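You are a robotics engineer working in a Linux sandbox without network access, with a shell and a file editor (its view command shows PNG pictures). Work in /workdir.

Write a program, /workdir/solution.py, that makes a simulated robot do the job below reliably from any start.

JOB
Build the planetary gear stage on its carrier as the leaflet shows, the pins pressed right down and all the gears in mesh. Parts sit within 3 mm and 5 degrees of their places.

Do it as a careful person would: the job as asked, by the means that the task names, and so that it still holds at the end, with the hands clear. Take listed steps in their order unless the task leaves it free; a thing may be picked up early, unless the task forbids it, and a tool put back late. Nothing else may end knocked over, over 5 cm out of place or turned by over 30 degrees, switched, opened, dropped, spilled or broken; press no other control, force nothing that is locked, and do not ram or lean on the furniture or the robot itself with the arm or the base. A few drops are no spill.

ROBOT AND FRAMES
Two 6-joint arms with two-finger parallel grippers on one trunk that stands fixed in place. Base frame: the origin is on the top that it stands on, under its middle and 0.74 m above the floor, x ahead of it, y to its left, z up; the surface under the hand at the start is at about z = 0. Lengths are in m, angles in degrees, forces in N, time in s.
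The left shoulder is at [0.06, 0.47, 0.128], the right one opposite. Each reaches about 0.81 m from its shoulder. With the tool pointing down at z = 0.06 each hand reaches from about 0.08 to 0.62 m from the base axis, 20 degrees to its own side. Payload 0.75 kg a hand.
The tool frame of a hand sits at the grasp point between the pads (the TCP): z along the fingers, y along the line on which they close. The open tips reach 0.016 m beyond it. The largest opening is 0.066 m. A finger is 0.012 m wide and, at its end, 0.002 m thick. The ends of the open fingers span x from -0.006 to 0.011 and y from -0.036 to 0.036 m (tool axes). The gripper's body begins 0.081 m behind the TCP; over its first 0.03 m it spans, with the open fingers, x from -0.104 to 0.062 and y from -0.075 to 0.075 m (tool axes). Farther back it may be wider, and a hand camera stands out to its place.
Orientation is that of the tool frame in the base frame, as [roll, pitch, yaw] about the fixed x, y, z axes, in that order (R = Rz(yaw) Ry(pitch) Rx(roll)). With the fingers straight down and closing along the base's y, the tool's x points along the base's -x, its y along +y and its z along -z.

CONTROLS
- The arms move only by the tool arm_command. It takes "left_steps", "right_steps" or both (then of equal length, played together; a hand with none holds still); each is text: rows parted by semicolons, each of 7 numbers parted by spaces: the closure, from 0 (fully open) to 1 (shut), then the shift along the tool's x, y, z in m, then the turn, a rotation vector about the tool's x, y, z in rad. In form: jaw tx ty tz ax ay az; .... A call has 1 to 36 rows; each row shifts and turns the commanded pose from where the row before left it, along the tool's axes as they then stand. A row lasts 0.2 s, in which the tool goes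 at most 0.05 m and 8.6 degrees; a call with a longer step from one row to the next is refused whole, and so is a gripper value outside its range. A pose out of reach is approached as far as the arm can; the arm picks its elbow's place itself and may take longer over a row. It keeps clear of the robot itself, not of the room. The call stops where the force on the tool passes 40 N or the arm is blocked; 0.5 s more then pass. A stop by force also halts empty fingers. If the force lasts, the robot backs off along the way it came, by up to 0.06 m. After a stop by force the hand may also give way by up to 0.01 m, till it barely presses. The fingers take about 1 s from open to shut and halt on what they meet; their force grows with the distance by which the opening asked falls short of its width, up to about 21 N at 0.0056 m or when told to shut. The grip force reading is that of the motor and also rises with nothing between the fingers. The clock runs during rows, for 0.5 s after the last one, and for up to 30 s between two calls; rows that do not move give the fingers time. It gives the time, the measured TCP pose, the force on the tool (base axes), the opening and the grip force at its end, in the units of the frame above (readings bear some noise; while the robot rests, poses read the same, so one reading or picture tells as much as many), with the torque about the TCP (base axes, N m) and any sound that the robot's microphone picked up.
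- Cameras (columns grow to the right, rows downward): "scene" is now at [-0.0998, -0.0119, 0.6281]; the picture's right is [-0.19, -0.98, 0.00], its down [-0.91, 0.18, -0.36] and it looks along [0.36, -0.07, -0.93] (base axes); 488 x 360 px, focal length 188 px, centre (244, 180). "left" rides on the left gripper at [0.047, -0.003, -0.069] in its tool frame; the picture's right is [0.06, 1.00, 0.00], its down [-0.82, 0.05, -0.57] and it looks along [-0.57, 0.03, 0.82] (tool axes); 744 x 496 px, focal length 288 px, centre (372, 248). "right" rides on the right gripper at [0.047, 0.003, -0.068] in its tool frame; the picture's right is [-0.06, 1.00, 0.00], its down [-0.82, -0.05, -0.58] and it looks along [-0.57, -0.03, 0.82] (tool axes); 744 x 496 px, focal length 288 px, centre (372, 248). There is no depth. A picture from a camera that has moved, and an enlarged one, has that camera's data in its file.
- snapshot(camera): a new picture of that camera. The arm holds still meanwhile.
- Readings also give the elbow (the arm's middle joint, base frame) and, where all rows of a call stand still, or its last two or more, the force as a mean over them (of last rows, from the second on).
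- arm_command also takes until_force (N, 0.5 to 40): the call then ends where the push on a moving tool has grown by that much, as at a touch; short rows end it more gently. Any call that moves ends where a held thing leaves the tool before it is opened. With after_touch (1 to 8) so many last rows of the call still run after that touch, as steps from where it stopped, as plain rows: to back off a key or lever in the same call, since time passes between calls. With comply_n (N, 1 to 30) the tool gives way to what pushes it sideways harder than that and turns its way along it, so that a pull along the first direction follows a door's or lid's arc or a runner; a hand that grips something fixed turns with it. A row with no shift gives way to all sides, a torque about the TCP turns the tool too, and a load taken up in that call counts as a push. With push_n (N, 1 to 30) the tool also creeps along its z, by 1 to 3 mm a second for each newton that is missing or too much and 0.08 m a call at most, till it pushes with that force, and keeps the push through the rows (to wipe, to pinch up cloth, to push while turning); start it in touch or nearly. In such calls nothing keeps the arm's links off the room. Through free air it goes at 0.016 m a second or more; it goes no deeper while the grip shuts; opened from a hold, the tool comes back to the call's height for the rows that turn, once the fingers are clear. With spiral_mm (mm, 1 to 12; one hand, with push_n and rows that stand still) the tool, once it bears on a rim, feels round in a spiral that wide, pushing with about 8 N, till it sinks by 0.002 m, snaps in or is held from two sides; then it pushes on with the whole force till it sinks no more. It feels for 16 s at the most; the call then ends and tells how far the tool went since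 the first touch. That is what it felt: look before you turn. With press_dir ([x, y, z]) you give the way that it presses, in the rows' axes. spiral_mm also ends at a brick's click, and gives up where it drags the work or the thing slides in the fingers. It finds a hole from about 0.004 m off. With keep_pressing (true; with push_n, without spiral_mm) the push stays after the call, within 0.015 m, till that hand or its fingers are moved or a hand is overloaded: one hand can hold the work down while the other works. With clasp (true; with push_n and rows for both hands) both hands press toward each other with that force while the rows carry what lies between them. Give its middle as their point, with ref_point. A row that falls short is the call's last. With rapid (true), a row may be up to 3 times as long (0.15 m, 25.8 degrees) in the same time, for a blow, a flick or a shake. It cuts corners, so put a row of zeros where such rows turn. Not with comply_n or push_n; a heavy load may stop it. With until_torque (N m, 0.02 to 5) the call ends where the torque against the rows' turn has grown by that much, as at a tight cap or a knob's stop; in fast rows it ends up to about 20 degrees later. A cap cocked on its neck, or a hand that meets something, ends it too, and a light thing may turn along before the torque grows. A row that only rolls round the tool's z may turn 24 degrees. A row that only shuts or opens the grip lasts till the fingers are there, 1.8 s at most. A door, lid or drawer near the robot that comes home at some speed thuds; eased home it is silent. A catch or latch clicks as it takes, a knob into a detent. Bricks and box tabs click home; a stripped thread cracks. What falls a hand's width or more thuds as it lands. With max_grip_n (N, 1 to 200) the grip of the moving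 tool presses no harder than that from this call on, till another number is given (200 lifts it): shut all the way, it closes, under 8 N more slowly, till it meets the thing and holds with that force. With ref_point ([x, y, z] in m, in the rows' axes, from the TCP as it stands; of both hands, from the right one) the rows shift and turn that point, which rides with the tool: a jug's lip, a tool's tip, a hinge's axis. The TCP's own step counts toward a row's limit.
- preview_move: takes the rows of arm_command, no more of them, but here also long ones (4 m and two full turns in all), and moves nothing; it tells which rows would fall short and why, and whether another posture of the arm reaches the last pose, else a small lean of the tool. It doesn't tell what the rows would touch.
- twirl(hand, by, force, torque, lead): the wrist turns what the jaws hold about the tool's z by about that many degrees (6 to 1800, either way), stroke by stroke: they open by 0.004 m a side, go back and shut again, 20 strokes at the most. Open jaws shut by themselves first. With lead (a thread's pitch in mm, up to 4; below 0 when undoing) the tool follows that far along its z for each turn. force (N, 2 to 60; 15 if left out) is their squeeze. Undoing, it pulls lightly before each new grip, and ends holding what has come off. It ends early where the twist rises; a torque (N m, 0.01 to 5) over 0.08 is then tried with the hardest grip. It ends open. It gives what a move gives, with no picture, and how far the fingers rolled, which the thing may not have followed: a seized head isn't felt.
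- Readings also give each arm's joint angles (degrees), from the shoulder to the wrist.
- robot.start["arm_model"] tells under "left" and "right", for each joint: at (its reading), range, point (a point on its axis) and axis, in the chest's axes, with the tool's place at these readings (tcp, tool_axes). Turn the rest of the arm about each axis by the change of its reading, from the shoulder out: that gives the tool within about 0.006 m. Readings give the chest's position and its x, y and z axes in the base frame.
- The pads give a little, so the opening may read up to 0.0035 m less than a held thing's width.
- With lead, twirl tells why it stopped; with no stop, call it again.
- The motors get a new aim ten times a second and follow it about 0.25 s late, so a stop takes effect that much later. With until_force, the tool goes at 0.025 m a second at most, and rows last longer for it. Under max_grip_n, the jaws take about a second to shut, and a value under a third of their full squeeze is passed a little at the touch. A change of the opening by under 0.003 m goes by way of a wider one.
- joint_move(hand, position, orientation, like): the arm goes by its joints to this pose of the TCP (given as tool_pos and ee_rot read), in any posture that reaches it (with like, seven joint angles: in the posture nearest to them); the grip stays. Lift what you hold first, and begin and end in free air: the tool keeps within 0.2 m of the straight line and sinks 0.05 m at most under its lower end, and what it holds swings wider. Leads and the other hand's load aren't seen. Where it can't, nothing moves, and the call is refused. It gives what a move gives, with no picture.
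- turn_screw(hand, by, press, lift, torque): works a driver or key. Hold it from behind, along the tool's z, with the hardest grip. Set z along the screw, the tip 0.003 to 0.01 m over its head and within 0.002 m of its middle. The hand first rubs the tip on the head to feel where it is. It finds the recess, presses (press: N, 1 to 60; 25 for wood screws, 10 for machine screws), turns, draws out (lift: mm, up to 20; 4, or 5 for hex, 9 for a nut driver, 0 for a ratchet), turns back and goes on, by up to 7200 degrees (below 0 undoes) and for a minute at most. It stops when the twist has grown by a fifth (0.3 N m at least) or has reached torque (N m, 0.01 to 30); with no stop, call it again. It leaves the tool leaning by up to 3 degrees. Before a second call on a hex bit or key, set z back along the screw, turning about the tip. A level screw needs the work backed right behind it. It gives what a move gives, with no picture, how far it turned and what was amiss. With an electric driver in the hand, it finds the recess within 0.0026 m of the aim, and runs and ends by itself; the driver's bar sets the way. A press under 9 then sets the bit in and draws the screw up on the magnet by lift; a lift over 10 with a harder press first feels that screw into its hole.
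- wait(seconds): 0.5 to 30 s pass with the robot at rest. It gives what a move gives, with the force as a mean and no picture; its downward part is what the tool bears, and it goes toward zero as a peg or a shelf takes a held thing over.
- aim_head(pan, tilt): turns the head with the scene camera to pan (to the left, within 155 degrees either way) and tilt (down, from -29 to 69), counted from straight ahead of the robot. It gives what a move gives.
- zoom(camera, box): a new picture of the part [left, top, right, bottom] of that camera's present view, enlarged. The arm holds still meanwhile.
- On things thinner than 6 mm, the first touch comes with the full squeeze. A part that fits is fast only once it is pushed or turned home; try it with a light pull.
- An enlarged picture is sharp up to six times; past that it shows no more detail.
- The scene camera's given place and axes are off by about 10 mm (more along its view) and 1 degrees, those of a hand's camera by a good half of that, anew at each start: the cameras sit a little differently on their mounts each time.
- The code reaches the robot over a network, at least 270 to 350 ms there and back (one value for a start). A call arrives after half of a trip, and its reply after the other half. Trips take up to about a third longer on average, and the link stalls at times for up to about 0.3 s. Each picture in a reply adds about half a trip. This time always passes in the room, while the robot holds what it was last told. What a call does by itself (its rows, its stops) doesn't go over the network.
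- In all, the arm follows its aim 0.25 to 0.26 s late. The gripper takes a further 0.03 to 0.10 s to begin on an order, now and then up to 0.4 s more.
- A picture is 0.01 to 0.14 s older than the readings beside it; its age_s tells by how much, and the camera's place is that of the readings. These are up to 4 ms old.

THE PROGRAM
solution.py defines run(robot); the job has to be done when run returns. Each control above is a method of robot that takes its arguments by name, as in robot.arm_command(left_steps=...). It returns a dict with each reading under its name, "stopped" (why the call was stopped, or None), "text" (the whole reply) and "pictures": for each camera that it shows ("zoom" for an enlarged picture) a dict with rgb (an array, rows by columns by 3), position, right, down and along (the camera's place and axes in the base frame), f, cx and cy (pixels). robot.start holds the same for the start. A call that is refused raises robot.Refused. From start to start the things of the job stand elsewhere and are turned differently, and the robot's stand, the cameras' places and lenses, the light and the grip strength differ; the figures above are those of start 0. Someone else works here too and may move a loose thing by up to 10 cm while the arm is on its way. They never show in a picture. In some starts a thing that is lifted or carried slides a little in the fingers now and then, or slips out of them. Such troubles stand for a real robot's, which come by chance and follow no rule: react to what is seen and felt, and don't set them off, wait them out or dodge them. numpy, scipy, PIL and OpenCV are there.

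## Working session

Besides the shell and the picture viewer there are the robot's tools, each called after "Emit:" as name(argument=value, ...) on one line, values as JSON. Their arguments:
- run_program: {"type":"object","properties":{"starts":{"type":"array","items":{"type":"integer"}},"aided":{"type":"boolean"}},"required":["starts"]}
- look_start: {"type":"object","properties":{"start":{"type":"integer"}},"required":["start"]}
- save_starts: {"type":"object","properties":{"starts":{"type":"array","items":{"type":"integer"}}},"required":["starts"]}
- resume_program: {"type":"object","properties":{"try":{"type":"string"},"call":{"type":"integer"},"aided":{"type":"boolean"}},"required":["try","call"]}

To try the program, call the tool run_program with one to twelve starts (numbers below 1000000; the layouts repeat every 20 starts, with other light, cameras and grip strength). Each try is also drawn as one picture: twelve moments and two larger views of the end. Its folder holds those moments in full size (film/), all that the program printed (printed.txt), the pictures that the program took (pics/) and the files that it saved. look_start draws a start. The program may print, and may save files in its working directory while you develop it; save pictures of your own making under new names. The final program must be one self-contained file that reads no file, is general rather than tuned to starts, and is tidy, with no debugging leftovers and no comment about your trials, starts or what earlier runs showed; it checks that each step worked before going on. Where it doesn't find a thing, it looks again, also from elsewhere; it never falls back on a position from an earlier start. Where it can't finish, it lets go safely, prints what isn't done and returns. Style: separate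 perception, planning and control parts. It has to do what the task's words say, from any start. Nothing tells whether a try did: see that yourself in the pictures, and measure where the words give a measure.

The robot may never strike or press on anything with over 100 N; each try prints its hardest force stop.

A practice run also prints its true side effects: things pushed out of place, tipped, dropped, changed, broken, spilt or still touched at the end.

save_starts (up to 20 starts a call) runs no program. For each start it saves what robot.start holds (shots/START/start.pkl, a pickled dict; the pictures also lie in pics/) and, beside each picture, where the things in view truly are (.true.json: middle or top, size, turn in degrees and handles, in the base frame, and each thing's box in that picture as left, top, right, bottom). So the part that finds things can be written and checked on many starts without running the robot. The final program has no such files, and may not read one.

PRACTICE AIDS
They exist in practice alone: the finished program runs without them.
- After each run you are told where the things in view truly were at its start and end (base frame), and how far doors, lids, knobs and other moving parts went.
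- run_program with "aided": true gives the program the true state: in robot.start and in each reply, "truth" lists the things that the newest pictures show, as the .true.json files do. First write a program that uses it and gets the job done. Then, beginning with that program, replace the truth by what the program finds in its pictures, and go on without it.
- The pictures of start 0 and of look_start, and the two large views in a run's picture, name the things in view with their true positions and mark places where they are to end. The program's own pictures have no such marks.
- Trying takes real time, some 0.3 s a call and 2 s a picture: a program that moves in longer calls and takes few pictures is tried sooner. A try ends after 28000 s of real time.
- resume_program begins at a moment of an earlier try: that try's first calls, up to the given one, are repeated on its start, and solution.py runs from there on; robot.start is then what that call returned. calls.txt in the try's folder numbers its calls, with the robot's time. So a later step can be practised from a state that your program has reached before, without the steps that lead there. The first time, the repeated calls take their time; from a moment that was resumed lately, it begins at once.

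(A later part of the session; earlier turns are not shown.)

```bash
cd /workdir; cat src/f_plan.py src/g_linkage.py src/h_arm.py
```

```text
# ======================================================================================
# Planning: grasps, places, viewpoints and routes
# ======================================================================================

# Balls round the gripper's rail, its cameras, its body and the wrist: centre and radius in the hand's frame.
GRIPPER = MM * np.array([(0, y, -92, 16) for y in (-60, -30, 0, 30, 60)] + [(32, y, -90, 16) for y in (-32, 32)]
                        + [(47, 0, -80, 16), (-78, 0, -114, 35), (-45, 0, -125, 28)]
                        + [(0, 0, -130, 36), (0, 0, -200, 40)])
YAWS = np.arange(0, 360, 7.5) * DEG
TILTS = np.array([0, 10, -10, 20, -20, 30, -30]) * DEG
STEEP_TILTS = np.array([-40, -47, -54, -61, -68, 47, 54, 61]) * DEG              # for standing a lying part up
SIDE_TILTS = np.array([-90, 90, -70, -110, 110, -130, 130, -145, 145]) * DEG     # for laying a part down


def grasp(kind, yaw, tilt):
    """The hand's pose in the frame of a part that it holds; a steep grasp is nearer to the fingertips."""
    pad = pose((0, kind.wall, kind.grip + FINGERTIP[2] - PAD[2]), about_y(math.pi + tilt))
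    return upright(0, 0, 0, yaw) @ pad @ pose(-PAD - UP * (1.5 * MM if abs(tilt) > 35 * DEG else 0))


def hand_balls(width, kind=None, grip=None):
    """Balls that stand for the hand with its fingers this far apart, and for a part that it holds."""
    balls = [GRIPPER]
    for z in (18, 12, 5, -5, -17, -35, -60):
        corners = finger_corners(width, z * MM).reshape(-1, 3)
        points = np.r_[corners, (corners[[0, 1, 4, 5]] + corners[[2, 3, 6, 7]]) / 2]
        balls.append(np.c_[points, np.full(len(points), (0.5 + 0.05 * (18 - z)) * MM)])
    if kind is not None:
        rim = [kind.radius * heading(a) + UP * z for a in np.arange(0, 360, 15) * DEG for z in (0, kind.height)]
        balls.append(np.c_[carry(grip, rim), np.zeros(len(rim))])
    return np.vstack(balls)


def clearance(balls, solids):
    """The least gap between each set of balls (sets x balls x 4) and the placed solids."""
    flat = balls.reshape(-1, 4)
    gaps = np.min([shape.distance(carry(inverse(T), flat[:, :3])) for shape, T in solids], 0) - flat[:, 3]
    return gaps.reshape(balls.shape[:2]).min(1)


def placed(balls, poses):
    return np.array([np.c_[carry(T, balls[:, :3]), balls[:, 3]] for T in poses])


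class Planner:
    def __init__(self, bench):
        self.bench = bench

    def headroom(self, balls, without):
        """The least gap between each set of balls and the things or the bench top."""
        return np.minimum(clearance(balls, self.bench.things(without)), (balls[..., 2] - balls[..., 3]).min(1))

    def room(self, arm, joints, poses, balls, without=None):
        """Gaps to the things and the bench top, and to the robot itself, at each of the hand's poses."""
        hand = placed(balls, poses)
        things = self.headroom(hand, without)
        chains = [arm.linkage.chain(q) for q in joints]
        forearm = np.array([np.c_[np.linspace(points[2], points[3], 6), [35 * MM] * 6] for _, points, _ in chains])
        as_read = placed(GRIPPER, [T for T, _, _ in chains])
        return things, clearance(np.concatenate([hand, forearm, as_read], 1), [(STAND, pose())])

    def costs(self, arm, poses, width, lift, without=None, overlap=0.0):
        """How ill each pose of the hand suits, when it has to be reached from lift above."""
        costs = np.full(len(poses), np.inf)
        low = np.array([arm.calibration.joints(T, 1) for T in poses])
        high = np.array([arm.calibration.joints(raised(T, lift), 1) for T in poses])
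        good = [k for k in range(len(poses)) if arm.linkage.allows(low[k]) and arm.linkage.allows(high[k])]
        if good:
            q, poses = low[good], [poses[k] for k in good]
            things, stand = self.room(arm, q, poses, hand_balls(width), without)
            stand = np.minimum(stand, self.room(arm, high[good], [raised(T, lift) for T in poses], GRIPPER)[1])
            body = self.headroom(placed(GRIPPER, poses), without)
            stretch = np.maximum(55 * DEG - np.minimum(q[:, 2], high[good, 2]), 0) / (12 * DEG)
            cramp = np.maximum(20 * DEG - np.minimum(q - arm.linkage.LOW, arm.linkage.HIGH - q).min(1), 0) / (7 * DEG)
            cost = (np.maximum(4 * MM - things, 0) / (1.5 * MM)) ** 2
            cost += (np.maximum(20 * MM - np.minimum(stand, body), 0) / (8 * MM)) ** 2
            cost += stretch ** 2 + cramp ** 2 + (q[:, 3] / (45 * DEG)) ** 2 + (q[:, 5] / (120 * DEG)) ** 2
            costs[good] = np.where((np.minimum(things, stand) > -overlap) & (body > 4 * MM), cost, np.inf)
        return costs

    def pick_costs(self, arm, part, grasps):
        """How ill each grasp suits for picking a part up; after a fall the fingers may graze what it lies on."""
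        slack = 3 * MM if part.rest == "astray" else 0
        poses = [raised(part.T @ G, slack) for G in grasps]
        costs = self.costs(arm, poses, part.kind.opening, 0.06, part, slack)
        return (costs + [(T[2, 1] / 0.25) ** 2 for T in poses]
                + 4 * np.linalg.norm((part.T[:3, 3] - arm.linkage.shoulder)[:2]))

    def choose_grasp(self, arms, parts, places, tilts):
        """The arm, the part and the grasp that suit best both for the pick and for one of the places."""
        kind, best = parts[0].kind, (np.inf, None, None, None)
        for tilt, arm in itertools.product(tilts, arms):
            leaning = (abs(abs(tilt) - abs(tilts[0])) / (10 * DEG)) ** 1.5
            grasps = [grasp(kind, yaw, tilt) for yaw in YAWS]
            picks = [leaning + self.pick_costs(arm, part, grasps) for part in parts if leaning < best[0]]
            if picks and np.min(picks) < best[0]:
                puts = np.min([self.costs(arm, [T @ G for G in grasps], kind.parting, kind.hover) for T in places], 0)
                costs = np.array(picks) + (np.tile(puts.reshape(3, -1).min(0), 3) if kind.period else puts.min())
                if costs.min() < best[0]:
                    part, yaw = np.unravel_index(costs.argmin(), costs.shape)
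                    best = (costs.min(), arm, parts[part], grasps[yaw])
        return best[1:]

    def steep_cost(self, arms, part, flip=np.eye(4)):
        """How ill a lying part suits for the grasp that stands it up."""
        grasps = [flip @ grasp(part.kind, yaw, STEEP_TILTS[1]) for yaw in YAWS]
        return min(self.pick_costs(arm, part, grasps).min() for arm in arms)

    def handier_end_up(self, arms, pin):
        """Of the two like poses of a lying pin, the one whose top is easier to grasp from."""
        flips = [PIN.middle @ pose(rotation=about_y(turn)) @ inverse(PIN.middle) for turn in (0, math.pi)]
        return pin.T @ min(flips, key=lambda flip: self.steep_cost(arms, pin, flip))

    def place_costs(self, arm, poses):
        kind = arm.part.kind
        return self.costs(arm, poses, kind.parting, kind.hover, overlap=4 * MM)

    def choose_place(self, arm, places):
        """The pose of the hand that suits best for bringing its part to one of the places."""
        turns = np.arange(3) * arm.part.kind.period if arm.part.kind.period else YAWS
        poses = [T @ upright(0, 0, 0, turn) @ inverse(arm.grip) for T in places for turn in turns]
        costs = self.place_costs(arm, poses)
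        return poses[costs.argmin()] if np.isfinite(costs.min()) else None

    def free_places(self, kind, near):
        """Roomy places on the bench, near a point, for standing a part on."""
        spots = np.array([(x, side * y, 0) for x in np.arange(0.07, 0.33, 0.05)
                          for y in np.arange(0.12, 0.28, 0.05) for side in (-1, 1)])
        room = self.bench.distance(spots + UP * 7 * MM) - kind.radius
        costs = np.linalg.norm(spots - near, axis=1) - 4 * np.minimum(room, 0.06) + (room < 10 * MM)
        return [pose(spot) for spot in spots[np.argsort(costs)[:8]]]

    def lying_places(self, arms, kind, near):
        """The ways for a part to lie on free places from which it is stood up most easily."""
        poses = [T @ kind.resting(kind.leans[-1], way) @ inverse(kind.middle)
                 for T in self.free_places(kind, near)[:5] for way in YAWS[::6]]
        return sorted(poses, key=lambda T: self.steep_cost(arms, Part(kind, T, "astray")))[:12]

    def viewpoint(self, arm, target, height, turn=0.0):
        """A pose from which the hand's camera shows the target, turned about so much from the arm's line."""
        line = bearing(target - arm.linkage.shoulder)
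        choices = [(yaw, tilt) for yaw in np.arange(-90, 91, 15) * DEG for tilt in TILTS[::2]]
        poses = [pose(target, about_z(line + yaw) @ about_y(math.pi + tilt)) @ pose((0.3 * height, 0, -height))
                 for yaw, tilt in choices]
        costs = self.costs(arm, poses, WIDEST, 0.0)
        costs += [((yaw - turn) / (30 * DEG)) ** 2 + (tilt / (15 * DEG)) ** 2 for yaw, tilt in choices]
        return poses[costs.argmin()] if np.isfinite(costs.min()) else None

    def route(self, arm, goal, margin):
        """Joint readings that take the hand up, across at the lowest clear height, and down to the goal.

        On the way across the arm may tuck itself in, and swerve away from the robot's stand.
        """
        balls = hand_balls(arm.width) if arm.part is None else hand_balls(arm.width, arm.part.kind, arm.grip)
        ends = [arm.hand, goal]
        options = itertools.product(np.arange(0, 0.3, 0.015), (0, 0.05, 0.1, 0.16), (0, 0.04, 0.09))
        for rise, tuck, swerve in sorted(options, key=lambda option: np.dot(option, (1, 0.5, 0.5))):
            height = min(T[2, 3] for T in ends) + rise
            tops = [raised(T, max(height - T[2, 3], 0)) for T in ends]
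            outs = [(T[:3, 3] - arm.linkage.shoulder) * [1, 1, 0] for T in tops]
            shifts = [[swerve, 0, 0] - unit(out) * np.clip(np.linalg.norm(out) - 0.25, 0, tuck) for out in outs]
            between = [nudged(T, np.r_[shift, 0, 0, 0]) for T, shift in zip(tops, shifts)]
            stops = [arm.calibration.joints(T, 2) for T in (tops[0], *between, tops[1])]
            if not all(map(arm.linkage.allows, stops)):
                continue
            across = [q for a, b in zip(stops, stops[1:]) for q in arm.swing(a, b)] or stops[-1:]
            things, stand = self.room(arm, across, [arm.calibration.hand(q) for q in across], balls)
            if things.min() > margin and stand.min() > min(stand[0], stand[-1], 12 * MM) - 2 * MM:
                return arm.line(tops[0]) + across + arm.line(goal, start=tops[1])
        return None


# ======================================================================================
# Control: the arm's linkage and its calibration
# ======================================================================================

class Linkage:
    """Waist, shoulder, elbow, forearm roll, wrist pitch and wrist roll, with the elbow up."""

    UPPER_ARM = np.array([0.0596, 0.0, 0.300])
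    FOREARM, HAND = 0.300, 0.1997
    LOW = np.array([-170, -100, 16, -100, 10, -170]) * DEG
    HIGH = np.array([170, 67, 170, 100, 122, 170]) * DEG

    def __init__(self, shoulder):
        self.shoulder = np.array(shoulder, float)

    def chain(self, q):
        """The tool's pose, and a point and the axis of each joint."""
        waist = about_z(q[0])
        forearm = waist @ about_y(q[1] + q[2])
        rolled = forearm @ about_z(q[3])
        tool = rolled @ about_y(q[4]) @ about_z(q[5])
        elbow = self.shoulder + waist @ about_y(q[1]) @ self.UPPER_ARM
        wrist = elbow + self.FOREARM * forearm[:, 2]
        points = np.array([self.shoulder, self.shoulder, elbow, wrist, wrist, wrist])
        axes = np.array([UP, waist[:, 1], waist[:, 1], forearm[:, 2], rolled[:, 1], tool[:, 2]])
        return pose(wrist + self.HAND * tool[:, 2], tool), points, axes

    def forward(self, q):
        return self.chain(q)[0]

    def jacobian(self, q, point):
        """How a point of the hand shifts and turns with each joint."""
        T, points, axes = self.chain(q)
        return np.c_[np.cross(axes, carry(T, point) - points), axes].T

    def joints(self, T):
        """Joint angles for a tool pose; a pose out of reach gives the stretched arm."""
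        wrist = T[:3, 3] - self.HAND * T[:3, 2] - self.shoulder
        out, upper = math.hypot(wrist[0], wrist[1]), np.linalg.norm(self.UPPER_ARM)
        bend = math.acos(np.clip((wrist @ wrist - upper ** 2 - self.FOREARM ** 2) / (2 * upper * self.FOREARM), -1, 1))
        rise = math.atan2(out, wrist[2]) - bearing(self.FOREARM * heading(bend) + [upper, 0, 0])
        crank = math.atan2(self.UPPER_ARM[0], self.UPPER_ARM[2])
        R = (about_z(bearing(wrist)) @ about_y(rise + bend)).T @ T[:3, :3]
        return np.array([bearing(wrist), rise - crank, bend + crank, bearing(R[:, 2]),
                         math.acos(np.clip(R[2, 2], -1, 1)), math.atan2(R[2, 1], -R[2, 0])])

    def allows(self, q):
        return bool((q > self.LOW).all() and (q < self.HIGH).all())

    def load(self, q):
        """The torque of the arm's own weight on each joint."""
        T, points, axes = self.chain(q)
        elbow, wrist = points[2], points[3]
        masses = [(1, 0.8, (self.shoulder + elbow) / 2), (2, 0.35, elbow + 0.35 * (wrist - elbow)),
                  (3, 0.45, elbow + 0.8 * (wrist - elbow)), (4, 0.15, wrist + 0.04 * T[:3, 2]),
                  (5, 0.6, wrist + 0.1 * T[:3, 2] - 0.01 * T[:3, 0])]
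        torque = np.zeros(6)
        for last, mass, centre in masses:
            lever = centre - points[:last + 1]
            torque[:last + 1] += 9.81 * mass * (lever[:, 0] * axes[:last + 1, 1] - lever[:, 1] * axes[:last + 1, 0])
        return torque


class Calibration:
    """Where a hand truly is at given joint readings, learnt from its camera's views of the fixture.

    Its values are the joints' offsets, the give of shoulder and elbow under load, the shift of the
    arm's base, and the shift and turn of the hand on the wrist.
    """

    USUAL = np.r_[np.zeros(6), -0.03 * DEG, -0.2 * DEG, np.zeros(9)]
    DEVIATION = np.r_[[2.5 * DEG] * 6, 0.05 * DEG, 0.15 * DEG, [2 * MM] * 3, [1.5 * MM] * 3, [0.5 * DEG] * 3]
    NOISE = spread(0.4 * MM, 0.15 * DEG)

    def __init__(self, linkage):
        self.linkage = linkage
        self.values, self.covariance = self.USUAL.copy(), np.diag(self.DEVIATION ** 2)
        self.sightings = []
        self.latest = None          # joints of the latest sighting, and what the model missed there

    def model(self, q, load):
        """The hand's pose, and its change with the values."""
        bent = q + self.values[:6]
        bent[1:3] += self.values[6:8] * load[1:3]
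        flange, points, axes = self.linkage.chain(bent)
        T = flange @ nudged(pose(), self.values[11:])
        joints = np.c_[np.cross(axes, T[:3, 3] - points), axes].T
        T[:3, 3] += self.values[8:11]
        return T, np.c_[joints, joints[:, 1:3] * load[1:3], np.eye(6, 3), np.kron(np.eye(2), flange[:3, :3])]

    def hand(self, q):
        T = self.model(q, self.linkage.load(q))[0]
        if self.latest is None:
            return T
        there, missed = self.latest
        return nudged(T, missed * math.exp(-np.sum(((q - there)[:5] / (20 * DEG)) ** 2)))

    def doubt(self, q):
        slopes = self.model(q, self.linkage.load(q))[1]
        return slopes @ self.covariance @ slopes.T + self.NOISE

    def joints(self, T, rounds=3):
        """The joint readings at which the hand is at T."""
        aim = T
        for _ in range(rounds):
            q = self.linkage.joints(aim)
            aim = nudged(self.linkage.forward(q), difference(T, self.hand(q)))
        return self.linkage.joints(aim)

    def learn(self, q, T, covariance, lasting=True):
        """Takes in a sighting of the hand; one made under load holds only until the next."""
        load = self.linkage.load(q)
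        if lasting:
            self.sightings.append((q, load, T, np.linalg.inv(covariance + self.NOISE)))
            for _ in range(3):
                self._improve()
        self.latest = (q, difference(T, self.model(q, load)[0]))

    def _improve(self):
        information = np.diag(self.DEVIATION ** -2.0)
        pull = information @ (self.USUAL - self.values)
        for q, load, seen, weight in self.sightings:
            T, slopes = self.model(q, load)
            error = difference(seen, T)
            if len(self.sightings) > 3:
                weight = weight / (1 + error @ weight @ error / 30)
            information = information + slopes.T @ weight @ slopes
            pull = pull + slopes.T @ weight @ error
        self.covariance = np.linalg.inv(information)
        self.values = self.values + self.covariance @ pull


# ======================================================================================
# Control: moving a soft arm whose joints stick
# ======================================================================================

class Trouble(Exception):
    """A step didn't work out."""


class Arm:
    """One arm, moved by its joints. Poses of the hand are true ones, by the arm's calibration.

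    A joint moves only once its command leads it by more than its friction takes up, so the arm
    keeps track of each joint's lead, and turns it round at once where the joint is to turn round.
    """

    SAG = np.array([0, -0.17, -0.15, 0, 0, 0]) * DEG                  # per N m of load
    FRICTION = np.array([0.19, 0.26, 0.08, 0.19, 0.21, 0.18]) * DEG
    FRICTION_PER_LOAD = np.array([0, 0.07, 0.08, 0, 0, 0]) * DEG
    STIFFNESS = np.array([200.0, 140, 100, 30, 37, 10])             # N m / rad
    ROW_SHIFT, ROW_TURN, ROWS = 0.045, 8 * DEG, 36

    def __init__(self, robot, name):
        self.robot, self.name = robot, name
        shoulder = np.array(robot.start["arm_model"][name]["point"][1]) + robot.start["chest position"]
        self.linkage = Linkage(shoulder)
        self.calibration = Calibration(self.linkage)
        self.lead, self.closure = np.zeros(6), 0.0
        self.heard = ""
        self.part = self.grip = None        # the held part, and its pose in the hand
        self._read(robot.start)
        self.first_view = View(robot.start["pictures"][name])
        self.reported_mount = inverse(self.linkage.forward(self.q)) @ self.first_view.reported
        self.mount = self.reported_mount

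    def _read(self, reply):
        rotation = Rotation.from_euler("xyz", reply[self.name + "_ee_rot"], degrees=True).as_matrix()
        self.q = self.linkage.joints(pose(reply[self.name + "_tool_pos"], rotation))
        self.width, self.force = reply[self.name + "_gripper_width"], np.array(reply[self.name + "_force"])

    @property
    def hand(self):
        return self.calibration.hand(self.q)

    @property
    def camera(self):
        return self.hand @ self.mount

    def _friction(self, q):
        return self.FRICTION + self.FRICTION_PER_LOAD * np.abs(self.linkage.load(q))

    def _balance(self, q):
        """The command that holds the arm at q with no help from friction."""
        return q + self.SAG * self.linkage.load(q)

    def _rows(self, commands):
        rows = []
        for a, b in zip(commands, commands[1:]):
            step = difference(self.linkage.forward(b), self.linkage.forward(a))
            length = max(np.linalg.norm(step[:3]) / self.ROW_SHIFT, np.linalg.norm(step[3:]) / self.ROW_TURN)
            parts = int(1.1 * length) + 1
            poses = [self.linkage.forward(a + (b - a) * k / parts) for k in range(parts + 1)]
            for step in (inverse(A) @ B for A, B in zip(poses, poses[1:])):
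                rows.append(" ".join(f"{value:.6f}" for value in (self.closure, *step[:3, 3], *rotvec(step))))
        return rows

    def _send(self, commands):
        """Plays joint commands from the present one on; tells whether all were played."""
        rows = self._rows([self._balance(self.q) + self.lead] + list(commands))
        calls = -(-len(rows) // self.ROWS)
        for k in range(calls):
            steps = "; ".join(rows[k * len(rows) // calls:(k + 1) * len(rows) // calls])
            reply = self.robot.arm_command(**{self.name + "_steps": steps})
            self._read(reply)
            self.heard += str(reply.get("heard", ""))
            if reply["stopped"] or any("out of reach" in key for key in reply):
                self.lead = -self.SAG * self.linkage.load(self.q)
                return False
        self.lead = commands[-1] - self._balance(self.q)
        return True

    def follow(self, path, push=None):
        """Goes through joint readings, a row for each; push holds the force to bear down with at each."""
        if not len(path):
            return True
        commands, start, way = [], self.q, np.zeros(6)
        for k, (before, q) in enumerate(zip([start] + list(path), path)):
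            way = np.clip(way + (q - before) / self._friction(q) * 2, -1, 1)
            way[1] = way[1] if push is None else 1
            commands.append(self._balance(q) + way * self._friction(q))
            if push is not None:
                point = PAD if self.part is None else self.grip[:3, 3]
                commands[-1] -= push[k] * self.linkage.jacobian(q, point)[2] / self.STIFFNESS
        if not self._send(commands + commands[-1:]):
            return False
        if push is None:
            friction = self._friction(self.q)
            due = np.where(np.abs(way) > 0.99, way * friction, np.clip(self.lead, -friction, friction))
            self.lead += (0.6 if np.abs(self.q - start).max() > 5 * DEG else 0.35) * (due - self.lead)
        return True

    def line(self, T, pace=0.02, start=None):
        """Joint readings along the straight line to T, with a gentle start and end."""
        start = self.hand if start is None else start
        step = difference(T, start)
        length = max(np.linalg.norm(step[:3]), np.linalg.norm(step[3:]) / (250 * DEG))
        count = math.ceil(1.5 * length / pace - 1e-3)
        return [self.calibration.joints(nudged(start, step * ease((k + 1) / count))) for k in range(count)]

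    def swing(self, a, b):
        """Joint readings on the even way from a to b."""
        pace = np.array([3, 3, 3, 4, 4, 5]) * DEG * (1 if self.part is None else 0.7)
        count = math.ceil((np.abs(b - a) / pace).max() - 0.05)
        return [a + (b - a) * ease((k + 1) / count) for k in range(count)]

    def move(self, T, pace=0.02):
        return self.follow(self.line(T, pace))

    def set_fingers(self, width):
        self.closure = float(np.clip(1 - width / WIDEST, 0, 1))
        return self._send([self._balance(self.q) + self.lead] * 2)

    def miss(self, T, point):
        """What is left between hand and T, at a point of the hand, once the shoulder alone has levelled them.

        Also gives the turn of the shoulder that this takes, and the joints' effect on the point.
        """
        q = self.q.copy()
        for _ in range(3):
            hand = self.calibration.hand(q)
            slopes = self.linkage.jacobian(q, point)
            error = np.r_[carry(T, point) - carry(hand, point), rotvec(T @ inverse(hand))]
            q[1] += error[2] / slopes[2, 1]
        return error, q[1] - self.q[1], slopes

    def poise(self, T, point, height, tolerance, spin=1.0 * DEG, tries=8):
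        """Comes to rest some height over T, so that lowering the shoulder alone brings a point home.

        Large errors go to the whole arm; small ones go to the wrist, which moves more finely.
        """
        over = carry(self.hand, point)[2] - carry(T, point)[2]
        askew, far = np.linalg.norm(difference(T, self.hand)[3:]) > 4 * DEG, over > height + 8 * MM
        if tries and askew and not self.move(raised(T, max(over, height)), 0.008):
            return False
        if tries and far and not self.move(raised(T, height + 2 * MM), 0.004):
            return False
        for left in range(tries, -1, -1):
            error, turn, slopes = self.miss(T, point)
            rise = -turn * slopes[2, 1] - height
            off, tilt = np.linalg.norm(error[:2]), np.linalg.norm(error[3:5])
            height_suits = -max(0.4 * height, 1 * MM) < rise < max(height, 1 * MM)
            if off < tolerance and tilt < 0.8 * DEG and abs(error[5]) < spin and height_suits:
                return True
            if not left:
                break
            step, fine = np.zeros(6), [1, 3, 4, 5]
            weights = np.r_[[1 / (0.1 * MM)] * 3, [1 / DEG] * 2, 1 / spin]
            step[fine] = np.linalg.lstsq(slopes[:, fine] * weights[:, None], error * weights, rcond=None)[0]
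            if np.linalg.norm((error - slopes @ step)[3:5]) > 0.6 * DEG:
                step = np.linalg.solve(slopes, error)
            step[1] = 0 if height_suits and not step[2] else step[1] + turn + height / slopes[2, 1]
            slight = 0.3 * tolerance / self.linkage.HAND
            step[np.abs(step) < [0.03 * DEG, 0, 0.03 * DEG, slight, slight, 0.2 * DEG]] = 0
            if not self.follow([self.q + step]):
                return False
        return False

    def dip(self, T, point):
        """Lowers a point of the hand to its height at T by the shoulder alone."""
        turn = self.miss(T, point)[1]
        shares = (0.25, 0.45, 0.6, 0.72, 0.82, 0.91, 1)
        return self.follow([self.q + np.eye(6)[1] * turn * share for share in shares], np.zeros(len(shares)))

    def lower(self, T, force=0.0):
        """Goes slowly down to T, and bears on it with a force."""
        path = self.line(T, 0.005) + [self.calibration.joints(T)]
        return self.follow(path, force * np.linspace(0, 1, len(path)) ** 2)

    def wriggle(self, T, point, force, shift, turn):
        """Bears down while the wrist takes a point of the hand round its place at T, and turns it to and fro."""
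        hand = self.hand
        error = np.r_[carry(T, point) - carry(hand, point), rotvec(T @ inverse(hand))]
        slopes = self.linkage.jacobian(self.q, point)[:, 3:]
        weights = np.array([1 / (0.3 * MM), 1 / (0.3 * MM), 0, 1 / DEG, 1 / DEG, 1 / DEG])
        gain = np.linalg.pinv(slopes * weights[:, None]) * weights
        path = []
        for share in np.linspace(0, 1, 20):
            circle = shift * math.sqrt(math.sin(math.pi * share)) * heading(4 * math.pi * share)
            sway = np.r_[circle, 0, 0, turn * math.sin(2 * math.pi * share)]
            path.append(self.q + np.r_[0, 0, 0, gain @ (error + sway)])
        return self.follow(path, force * np.minimum(np.linspace(0.25, 5, len(path)), 1))

    def look(self, box=None):
        """A picture of the hand's camera, or of a box in it; the joint readings are brought up to date."""
        reply = self.robot.snapshot(camera=self.name) if box is None else self.robot.zoom(camera=self.name, box=box)
        view = View(next(iter(reply["pictures"].values())))
        command = self._balance(self.q) + self.lead
        self.q = self.linkage.joints(view.reported @ inverse(self.reported_mount))
        self.lead = command - self._balance(self.q)
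        return view
```

```bash
cd /workdir; cat src/i_skills.py src/j_main.py
```

```text
# ======================================================================================
# Control: the steps of the job
# ======================================================================================

class Worker:
    """One arm with its camera, and what it can do."""

    def __init__(self, robot, name, bench, planner):
        self.arm = Arm(robot, name)
        self.eye = Eye(self.arm, bench)
        self.bench, self.planner = bench, planner
        self.parked = False
        self.sides = itertools.cycle([(55, -55), (-25, 80), (25, -80), (0, 60), (-60, 0), (80, 20), (-20, -80)])

    @property
    def calibrated(self):
        return len(self.arm.calibration.sightings) >= 3

    def _rest_pose(self, turn):
        return pose(self.arm.linkage.shoulder * [1, 1, 0] + 0.3 * heading(turn) + 0.33 * UP,
                    about_z(turn) @ about_y(math.pi))

    def park(self):
        """Takes the arm up and out of the head camera's view."""
        arm = self.arm
        if not self.parked:
            if arm.hand[2, 3] < 0.2:
                self.travel(self._rest_pose(arm.q[0]))
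            stops = [arm.q] + [arm.linkage.joints(self._rest_pose(turn)) for turn in (arm.q[0], 0)]
            arm.follow([q for a, b in zip(stops, stops[1:]) for q in arm.swing(a, b)])
            self.parked = True

    def travel(self, goal, margin=15 * MM):
        self.parked = False
        routes = () if goal is None else (self.planner.route(self.arm, goal, gap) for gap in (margin, 4 * MM))
        route = next((route for route in routes if route is not None), None)
        if route is None:
            raise Trouble(f"the {self.arm.name} arm finds no clear way")
        if not self.arm.follow(route):
            raise Trouble(f"the {self.arm.name} arm was stopped on its way")

    def calibrate(self):
        """Learns the camera's mount from the fingers, and the joints' errors from views of the fixture."""
        arm, eye = self.arm, self.eye
        mounted, carrier = eye.find_mount(arm.first_view), carry(self.bench.fixture, UP * 26 * MM)
        for height, turn in ((0.17, 0), (0.12, 40), (0.12, -40), (0.15, 20), (0.2, -20), (0.15, -30), (0.1, 0)):
            self.travel(self.planner.viewpoint(arm, carrier, height, turn * DEG), 40 * MM)
            eye.look()
            mounted = mounted or eye.find_mount(eye.view)
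            if mounted:
                eye.locate_hand(self.bench.stage())
            if self.calibrated:
                return
        raise Trouble(f"the {arm.name} hand's camera doesn't find the fixture")

    def look_for(self, kind, spot, wide):
        """Looks at a spot from two sides; gives the best fit of a part that has fallen there or, if wide, near by."""
        sights = []
        self.arm.set_fingers(WIDEST)
        for turn in next(self.sides):
            self.travel(self.planner.viewpoint(self.arm, spot, 0.13, turn * DEG), 40 * MM)
            self.eye.look(spot, 1.5)
            sights.append((self.eye.view, self.arm.camera))
        return seek_around(kind, spot, wide, sights, self.bench)

    def _sight(self, part, shift):
        """Finds where a loose part is, as this arm has to reach for it."""
        self.eye.look()
        if part.rest in ("rack", "stage"):
            self.eye.locate_hand(self.bench.store() if part.rest == "rack" else self.bench.stage(),
                                 doubt=spread(1 * MM, 0.3 * DEG))
        standing = lean(part.T) < min(5 * DEG, 2 * MM / part.kind.radius)
        lying = abs(lean(part.T) - 95 * DEG) < 25 * DEG and part.kind.lowest(part.T) < 6 * MM
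        shift, rise = (1 * MM, 0.5 * MM) if part.rest == "rack" else (shift, (1.5 if lying else 3) * MM)
        T = self.eye.find(part, shift, rise, 0.7 * DEG if standing else 2 * DEG)
        if T is None:
            self.bench.lose(part)
            raise Trouble(f"the {part.kind.name} isn't where it was")
        part.T = levelled(T, part.kind.height / 2) if standing else raised(T, -part.kind.lowest(T) * lying)

    def holds(self):
        """Whether the fingers are shut on their part."""
        arm = self.arm
        return arm.part is not None and arm.part.kind.width - 5 * MM < arm.width < arm.part.kind.width + 6 * MM

    def pick(self, part, grasp):
        arm, kind = self.arm, part.kind
        arm.set_fingers(kind.opening)
        self.travel(raised(part.T @ grasp, 0.06))
        self._sight(part, 6 * MM)
        if not arm.move(raised(part.T @ grasp, 6 * MM)):
            raise Trouble(f"the hand was stopped on its way to the {kind.name}")
        self._sight(part, 2 * MM)
        arm.poise(part.T @ grasp, PAD, 0, 1.2 * MM, 2 * DEG, tries=4)
        if np.linalg.norm(carry(arm.hand, PAD) - carry(part.T @ grasp, PAD)) > 6 * MM:
            arm.move(raised(arm.hand, 30 * MM), 0.008)
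            raise Trouble(f"the fingers don't get down to the {kind.name}")
        arm.part, arm.grip = part, inverse(arm.hand) @ part.T
        arm.grip[1, 3] = inverse(grasp)[1, 3]
        self.bench.loose.remove(part)
        arm.set_fingers(0)
        if not (self.holds() and arm.move(raised(arm.hand, kind.hover), 0.008) and self.holds()):
            self.bench.lose(self.release(kind.opening))
            raise Trouble(f"the {kind.name} wasn't picked up")

    def _sight_grip(self):
        """Brings the held part's pose in the hand up to date from a close view; tells whether it was seen."""
        arm = self.arm
        self.eye.look(carry(arm.hand @ arm.grip, np.zeros(3)), 1.0 if arm.part.kind.wall else 1.6)
        fit = self.eye.find_held()
        if fit.score > 0.4:
            arm.grip = fit.T
        return fit.score > 0.4

    def _seated(self, home):
        """The hand's pose that has the held part at home, turned as little as may be."""
        arm, period = self.arm, self.arm.part.kind.period
        turn = bearing((inverse(home) @ levelled(arm.hand @ arm.grip))[:3, 0])
        turn = round(turn / period) * period if period else turn + self.eye.turn_to_mesh()
        return home @ upright(0, 0, 0, turn) @ inverse(arm.grip)

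    def _aim(self, home):
        """Poises the held part over its first guide; gives the hand's pose for the seated part."""
        arm, kind = self.arm, self.arm.part.kind
        for k in range(5):
            if not self._sight_grip():
                raise Trouble(f"the {kind.name} isn't seen in the hand")
            if not self.eye.locate_hand(self.bench.stage(), lasting=k < 2):
                raise Trouble(f"the place for the {kind.name} isn't seen")
            seated, foot = self._seated(home), arm.grip[:3, 3]
            if np.isinf(self.planner.place_costs(arm, [seated])[0]):
                raise Trouble(f"the {kind.name} has slid in the fingers")
            entry = raised(seated, kind.gates[0] - 1 * MM)
            if k and arm.poise(entry, foot, 4 * MM, (0.8 + 0.15 * k) * MM, 1.2 * kind.play, tries=0):
                break
            arm.poise(entry, foot, 4 * MM, 0.7 * MM, 0.7 * kind.play, tries=4)
        return seated

    def _short_of(self, seated):
        foot = self.arm.grip[:3, 3]
        return carry(self.arm.hand, foot)[2] - carry(seated, foot)[2]

    def _work_down(self, seated, height):
        """Wriggles the part until it is no more than this height over its seat; tells whether it is."""
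        arm = self.arm
        for force, shift in ((2.0, 1.2 * MM), (3.0, 2.0 * MM)):
            if self.holds() and self._short_of(seated) > height:
                arm.wriggle(seated, arm.grip[:3, 3], force, shift, 1.5 * arm.part.kind.play)
        return self.holds() and self._short_of(seated) <= height

    def _feed(self, seated):
        """Feels the part into one guide after the other, never far beyond where it can stop."""
        arm, gates = self.arm, self.arm.part.kind.gates
        for gate in gates:
            if gate == gates[0]:
                arm.dip(raised(seated, gate - 6 * MM), arm.grip[:3, 3])
            elif self._short_of(seated) > gate - 4 * MM:
                arm.lower(raised(seated, gate - 6 * MM))
            if not self._work_down(seated, gate - 3 * MM):
                return False
        arm.lower(seated, 3.0)
        self._work_down(seated, 2 * MM)
        return self.holds() and self._short_of(seated) < gates[-1] - 5 * MM

    def place(self, home):
        """Brings the held part home in the stage and lets go of it there."""
        arm, kind = self.arm, self.arm.part.kind
        goal = self.planner.choose_place(arm, [home])
        self.travel(None if goal is None else raised(goal, kind.hover), 10 * MM)
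        for _ in range(3):
            seated = self._aim(home)
            arm.heard = ""
            if self._feed(seated):
                break
            if not self.holds():
                raise Trouble(f"the {kind.name} slipped out of the fingers")
            arm.move(raised(seated, kind.gates[0] + 6 * MM), 0.008)
        else:
            raise Trouble(f"the {kind.name} doesn't go down")
        for force in (4.5, 7.0):
            if kind is PIN and "snap" not in arm.heard:
                arm.wriggle(seated, arm.grip[:3, 3], force, 1 * MM, 5 * DEG)
        part = self.release(kind.parting)
        part.rest = "stage"
        return part

    def set_down(self, places=None):
        """Puts the held part on one of the places, or upright on a free one; failing that, on what is under it."""
        arm, kind = self.arm, self.arm.part.kind
        goal = self.planner.choose_place(arm, places or self.planner.free_places(kind, arm.hand[:3, 3]))
        try:
            self.travel(None if goal is None else raised(goal, 25 * MM), 10 * MM)
            place = goal @ arm.grip
            self._sight_grip()
            arm.move(raised(place, 12 * MM) @ inverse(arm.grip), 0.008)
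        except Trouble as trouble:
            print(f"Setting the {kind.name} down on the spot: {trouble}.")
        goal = arm.hand
        while self.holds() and self._short_of(goal) < 2 * MM and kind.lowest(goal @ arm.grip) > -12 * MM:
            goal = raised(goal, -3 * MM)
            arm.lower(goal, 1.0)
        self.release(kind.opening).rest = "astray"

    def release(self, width):
        """Lets go of the part, which is loose from then on, and rises until the fingertips are over it."""
        arm, kind = self.arm, self.arm.part.kind
        arm.follow([arm.q])
        arm.set_fingers(width)
        part, arm.part = arm.part, None
        part.T = arm.hand @ arm.grip
        self.bench.loose.append(part)
        arm.move(raised(arm.hand, max(kind.hover, kind.height + 12 * MM) - kind.grip), 0.008)
        return part

    def inspect(self, part, home):
        """Looks at a loose part in the stage; tells whether it sits at home."""
        kind = part.kind
        self.arm.set_fingers(min(kind.opening + 10 * MM, WIDEST))
        self.eye.look(home[:3, 3], 1.0 if kind.wall else 1.6)
        self.eye.locate_hand(self.bench.stage(), lasting=False, hiding=[(kind.shape, home, 1 * MM)])
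        for height in (0, 7 * MM):
            part.T = raised(home, height)
            T = self.eye.find(part, 0.3 * MM, 3 * MM, 2 * DEG)
            if T is not None:
                part.T = T
                return np.linalg.norm(kind.centre(T) - kind.centre(home)) < 2.5 * MM and lean(T) < 4 * DEG
        part.T = home
        self.bench.lose(part)
        raise Trouble(f"the {kind.name} isn't seen in its place")

    def press(self, part):
        """Presses with the shut fingertips on a pin until it snaps, or on the high side of a ring."""
        arm, kind = self.arm, part.kind
        spot = carry(part.T, kind.wall * heading(bearing(part.T[2, :2])) + UP * kind.height)
        touches = [pose(spot, about_z(yaw) @ about_y(math.pi)) @ pose(-FINGERTIP) for yaw in YAWS]
        costs = self.planner.costs(arm, [raised(T, 10 * MM) for T in touches], 0, 10 * MM)
        touch = touches[np.argmin(costs + [np.linalg.norm(rotvec(T @ inverse(arm.hand))) for T in touches])]
        self.travel(raised(touch, 10 * MM), 6 * MM)
        arm.set_fingers(0)
        self.eye.look()
        self.eye.locate_hand(self.bench.stage(), lasting=False)
        arm.poise(touch, FINGERTIP, 3 * MM, 1.0 * MM, 5 * DEG, tries=4)
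        arm.dip(raised(touch, -2 * MM), FINGERTIP)
        for force in (6.0, 10.0, 15.0) if kind is PIN else (3.0, 4.0, 5.0):
            if "snap" not in arm.heard:
                touch = raised(touch, carry(arm.hand, FINGERTIP)[2] - carry(touch, FINGERTIP)[2])
                arm.follow([arm.calibration.joints(touch)] * 6, force * np.array([0.5, 0.7, 0.9, 1, 1, 1]))
        arm.follow([arm.q])
        arm.move(raised(arm.hand, 20 * MM), 0.008)

    def finish(self, part, home):
        """Checks that a part sits at home, pressing a pin or ring that doesn't quite; tells whether it is built in."""
        seated = self.inspect(part, home)
        if {PIN: not (seated and "snap" in self.arm.heard), RING: not seated or lean(part.T) > 2 * DEG}.get(part.kind):
            self.press(part)
            seated = self.inspect(part, home)
        if seated:
            part.T, part.rest = home, "stage"
            self.bench.loose.remove(part)
            self.bench.built.append(part)
        return seated


class Job:
    """Shares the steps out to the arms, and decides what to do when one goes wrong."""

    def __init__(self, robot):
        self.robot, self.bench = robot, Bench()
        self.planner = Planner(self.bench)
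        self.workers = [Worker(robot, name, self.bench, self.planner) for name in ("left", "right")]
        self.arms = [worker.arm for worker in self.workers]
        self.gazes = itertools.cycle([(0, 69), (14, 69), (-14, 69), (0, 58)])

    def survey(self):
        """Looks the bench over in enlarged pictures of the head camera, each time from another side."""
        for worker in self.workers:
            worker.park()
        pan, tilt = next(self.gazes)
        self.robot.aim_head(pan=pan, tilt=tilt)
        whole = View(self.robot.snapshot(camera="scene")["pictures"]["scene"])
        corners = [(x, y, 0) for x in BENCH_AREA[:, 0] for y in BENCH_AREA[:, 1]]
        corners = whole.pixels(carry(inverse(whole.reported), corners))
        low, high = np.maximum(corners.min(0), 2), np.minimum(corners.max(0), whole.size - 2)
        xs, ys = (np.linspace(a, b, count).astype(int).tolist() for a, b, count in zip(low, high, (4, 3)))
        boxes = [[left - 2, top - 2, right + 2, bottom + 2]
                 for left, right in zip(xs, xs[1:]) for top, bottom in zip(ys, ys[1:])]
        pictures = [self.robot.zoom(camera="scene", box=box)["pictures"]["zoom"] for box in boxes]
        overview = Overview(View(stitch(pictures)))
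        self.bench.survey(overview)
        return overview

    def take_turn(self, worker):
        """Makes room for an arm, and has it calibrated before its first step."""
        for other in self.workers:
            if other is not worker:
                other.park()
        if not worker.calibrated:
            worker.calibrate()
        return worker

    def nearest(self, point):
        return self.take_turn(min(self.workers, key=lambda worker: np.linalg.norm(worker.arm.linkage.shoulder - point)))

    def look_for(self, kind, spot, wide=False):
        try:
            return self.nearest(spot).look_for(kind, spot, wide)
        except Trouble as trouble:
            print(f"Looking elsewhere: {trouble}.")
            return Fit(None, score=-1)

    def examine(self, part):
        """Looks closely at a part that the head camera shows where a hand has missed it: it may not lie flat."""
        self.bench.loose.remove(part)
        fit = self.look_for(part.kind, part.T[:3, 3])
        self.bench.loose.append(Part(part.kind, fit.T, "astray") if fit.score > 0 else part)

    def search(self, kind):
        """Looks for a missing part: where the bench shows something strange, where it was lost, and in the stage.

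        A doubtful find counts only if a look from other sides bears it out.
        """
        bench, best = self.bench, Fit(None, score=-0.5 * CONVINCING)
        spots = [(spot, bool(kind.wall)) for spot in self.survey().strange_spots(bench.things())[:4]]
        for part in [part for part in bench.loose if part.kind is kind and part.rest == "bench"]:
            if bench.lost_at is not None and np.linalg.norm(part.T[:3, 3] - bench.lost_at) < 10 * MM:
                self.examine(part)
        for spot, wide in spots + [(bench.lost_at, True), (bench.fixture[:3, 3], True)]:
            if spot is not None and bench.lacks(kind) and best.score < CONVINCING:
                fit = self.look_for(kind, spot, wide)
                fit.score += 0 if wide else CONVINCING
                best = fit if fit.score > best.score else best
        if best.T is not None and best.score < CONVINCING:
            again = self.look_for(kind, kind.centre(best.T) * [1, 1, 0])
            agrees = again.T is not None and np.linalg.norm(kind.centre(again.T) - kind.centre(best.T)) < 4 * MM
            best = again if again.score >= CONVINCING or agrees and again.score + best.score > 0 else Fit(None)
        if best.T is not None:
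            bench.loose.append(Part(kind, best.T, "astray"))

    def pick(self, parts, places, tilts):
        """Has the arm that suits best pick up one of the parts; gives its worker, or None if none can."""
        arm, part, grasp = self.planner.choose_grasp(self.arms, parts, places, tilts)
        if arm is None:
            return None
        worker = self.workers[self.arms.index(arm)]
        if not worker.calibrated:
            self.take_turn(worker)
            return self.pick(parts, places, tilts)
        self.take_turn(worker).pick(part, grasp)
        return worker

    def rearrange(self, part):
        """Moves a part that can't be taken straight to the stage onto a free place: upright, or else lying handily."""
        kind, near, toppled = part.kind, part.T[:3, 3], lean(part.T) > 50 * DEG
        if kind is PIN and toppled:
            part.T = self.planner.handier_end_up(self.arms, part)
        places = self.planner.free_places(kind, near)
        worker = self.pick([part], places, STEEP_TILTS if toppled else TILTS)
        if worker is None and kind.lying:
            places = self.planner.lying_places(self.arms, kind, near)
            worker = self.pick([part], places, SIDE_TILTS)
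        if worker is None:
            self.bench.lose(part)
            raise Trouble(f"neither arm can take hold of the {kind.name}")
        worker.set_down(places)

    def fetch(self, kind, home):
        """Has a part of this kind picked up, a stray one first; gives the worker that holds it."""
        for _ in range(3):
            parts = [part for part in self.bench.loose if part.kind is kind]
            parts = [part for part in parts if part.rest in ("stage", "astray")] or parts
            if not parts:
                raise Trouble(f"no loose {kind.name} is found")
            worker = self.pick(parts, [home], TILTS) if lean(parts[0].T) < 50 * DEG else None
            if worker is not None:
                return worker
            self.rearrange(parts[0])
        raise Trouble(f"neither arm can take the {kind.name} to its place")

    def is_home(self, kind, home):
        """Looks again, from elsewhere, at a loose part that may be at home already; tells whether it is."""
        for part in self.bench.loose:
            if part.kind is kind and np.linalg.norm((part.T - home)[:3, 3]) < 6 * MM:
                worker, top = self.nearest(home[:3, 3]), carry(home, UP * kind.height)
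                worker.travel(self.planner.viewpoint(worker.arm, top, 0.05, 40 * DEG))
                return worker.finish(part, home)
        return False

    def install(self, kind, home):
        worker = next((worker for worker in self.workers if worker.holds()), None)
        if worker is None:
            if self.bench.lacks(kind):
                self.search(kind)
            if self.is_home(kind, home):
                return
            worker = self.fetch(kind, home)
        if not worker.finish(worker.place(home), home):
            raise Trouble(f"the {kind.name} doesn't sit in its place")

    def recover(self, put_down):
        """After trouble: a part that has fallen is looked for; one that is still held may be put down."""
        for worker in self.workers:
            if worker.arm.part is not None:
                worker.arm.set_fingers(0)
                if not worker.holds():
                    self.bench.lose(worker.release(worker.arm.part.kind.opening))
                elif put_down:
                    worker.set_down()

    def step(self, kind, home):
        for attempt in range(10):
            try:
                self.recover(put_down=attempt % 3 == 2)
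                return self.install(kind, home)
            except Trouble as trouble:
                print(f"Trying again: {trouble}.")
        raise Trouble(f"the {kind.name} couldn't be fitted")

    def build(self):
        for _ in range(4):
            if self.bench.fixture is None or self.bench.rack is None:
                self.survey()
        if self.bench.fixture is None or self.bench.rack is None:
            raise Trouble("the fixture or the rack isn't found")
        for kind, spot in LEAFLET:
            self.step(kind, self.bench.fixture @ pose(spot + UP * kind.seat))

    def clear_away(self):
        """Puts down what is still held, and takes both hands away from the work."""
        for worker in self.workers:
            try:
                if worker.holds():
                    worker.set_down()
                worker.park()
            except (Trouble, self.robot.Refused) as trouble:
                print(f"The {worker.arm.name} arm isn't parked: {trouble}.")


def run(robot):
    job = Job(robot)
    try:
        job.build()
    except (Trouble, robot.Refused) as trouble:
        print(f"Giving up: {trouble}.")
    finally:
        job.clear_away()
    left = [kind.name for kind, _ in LEAFLET[len(job.bench.built):]]
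    print("Not fitted: " + ", ".join(left) + "." if left else "The gear stage is built.")
```

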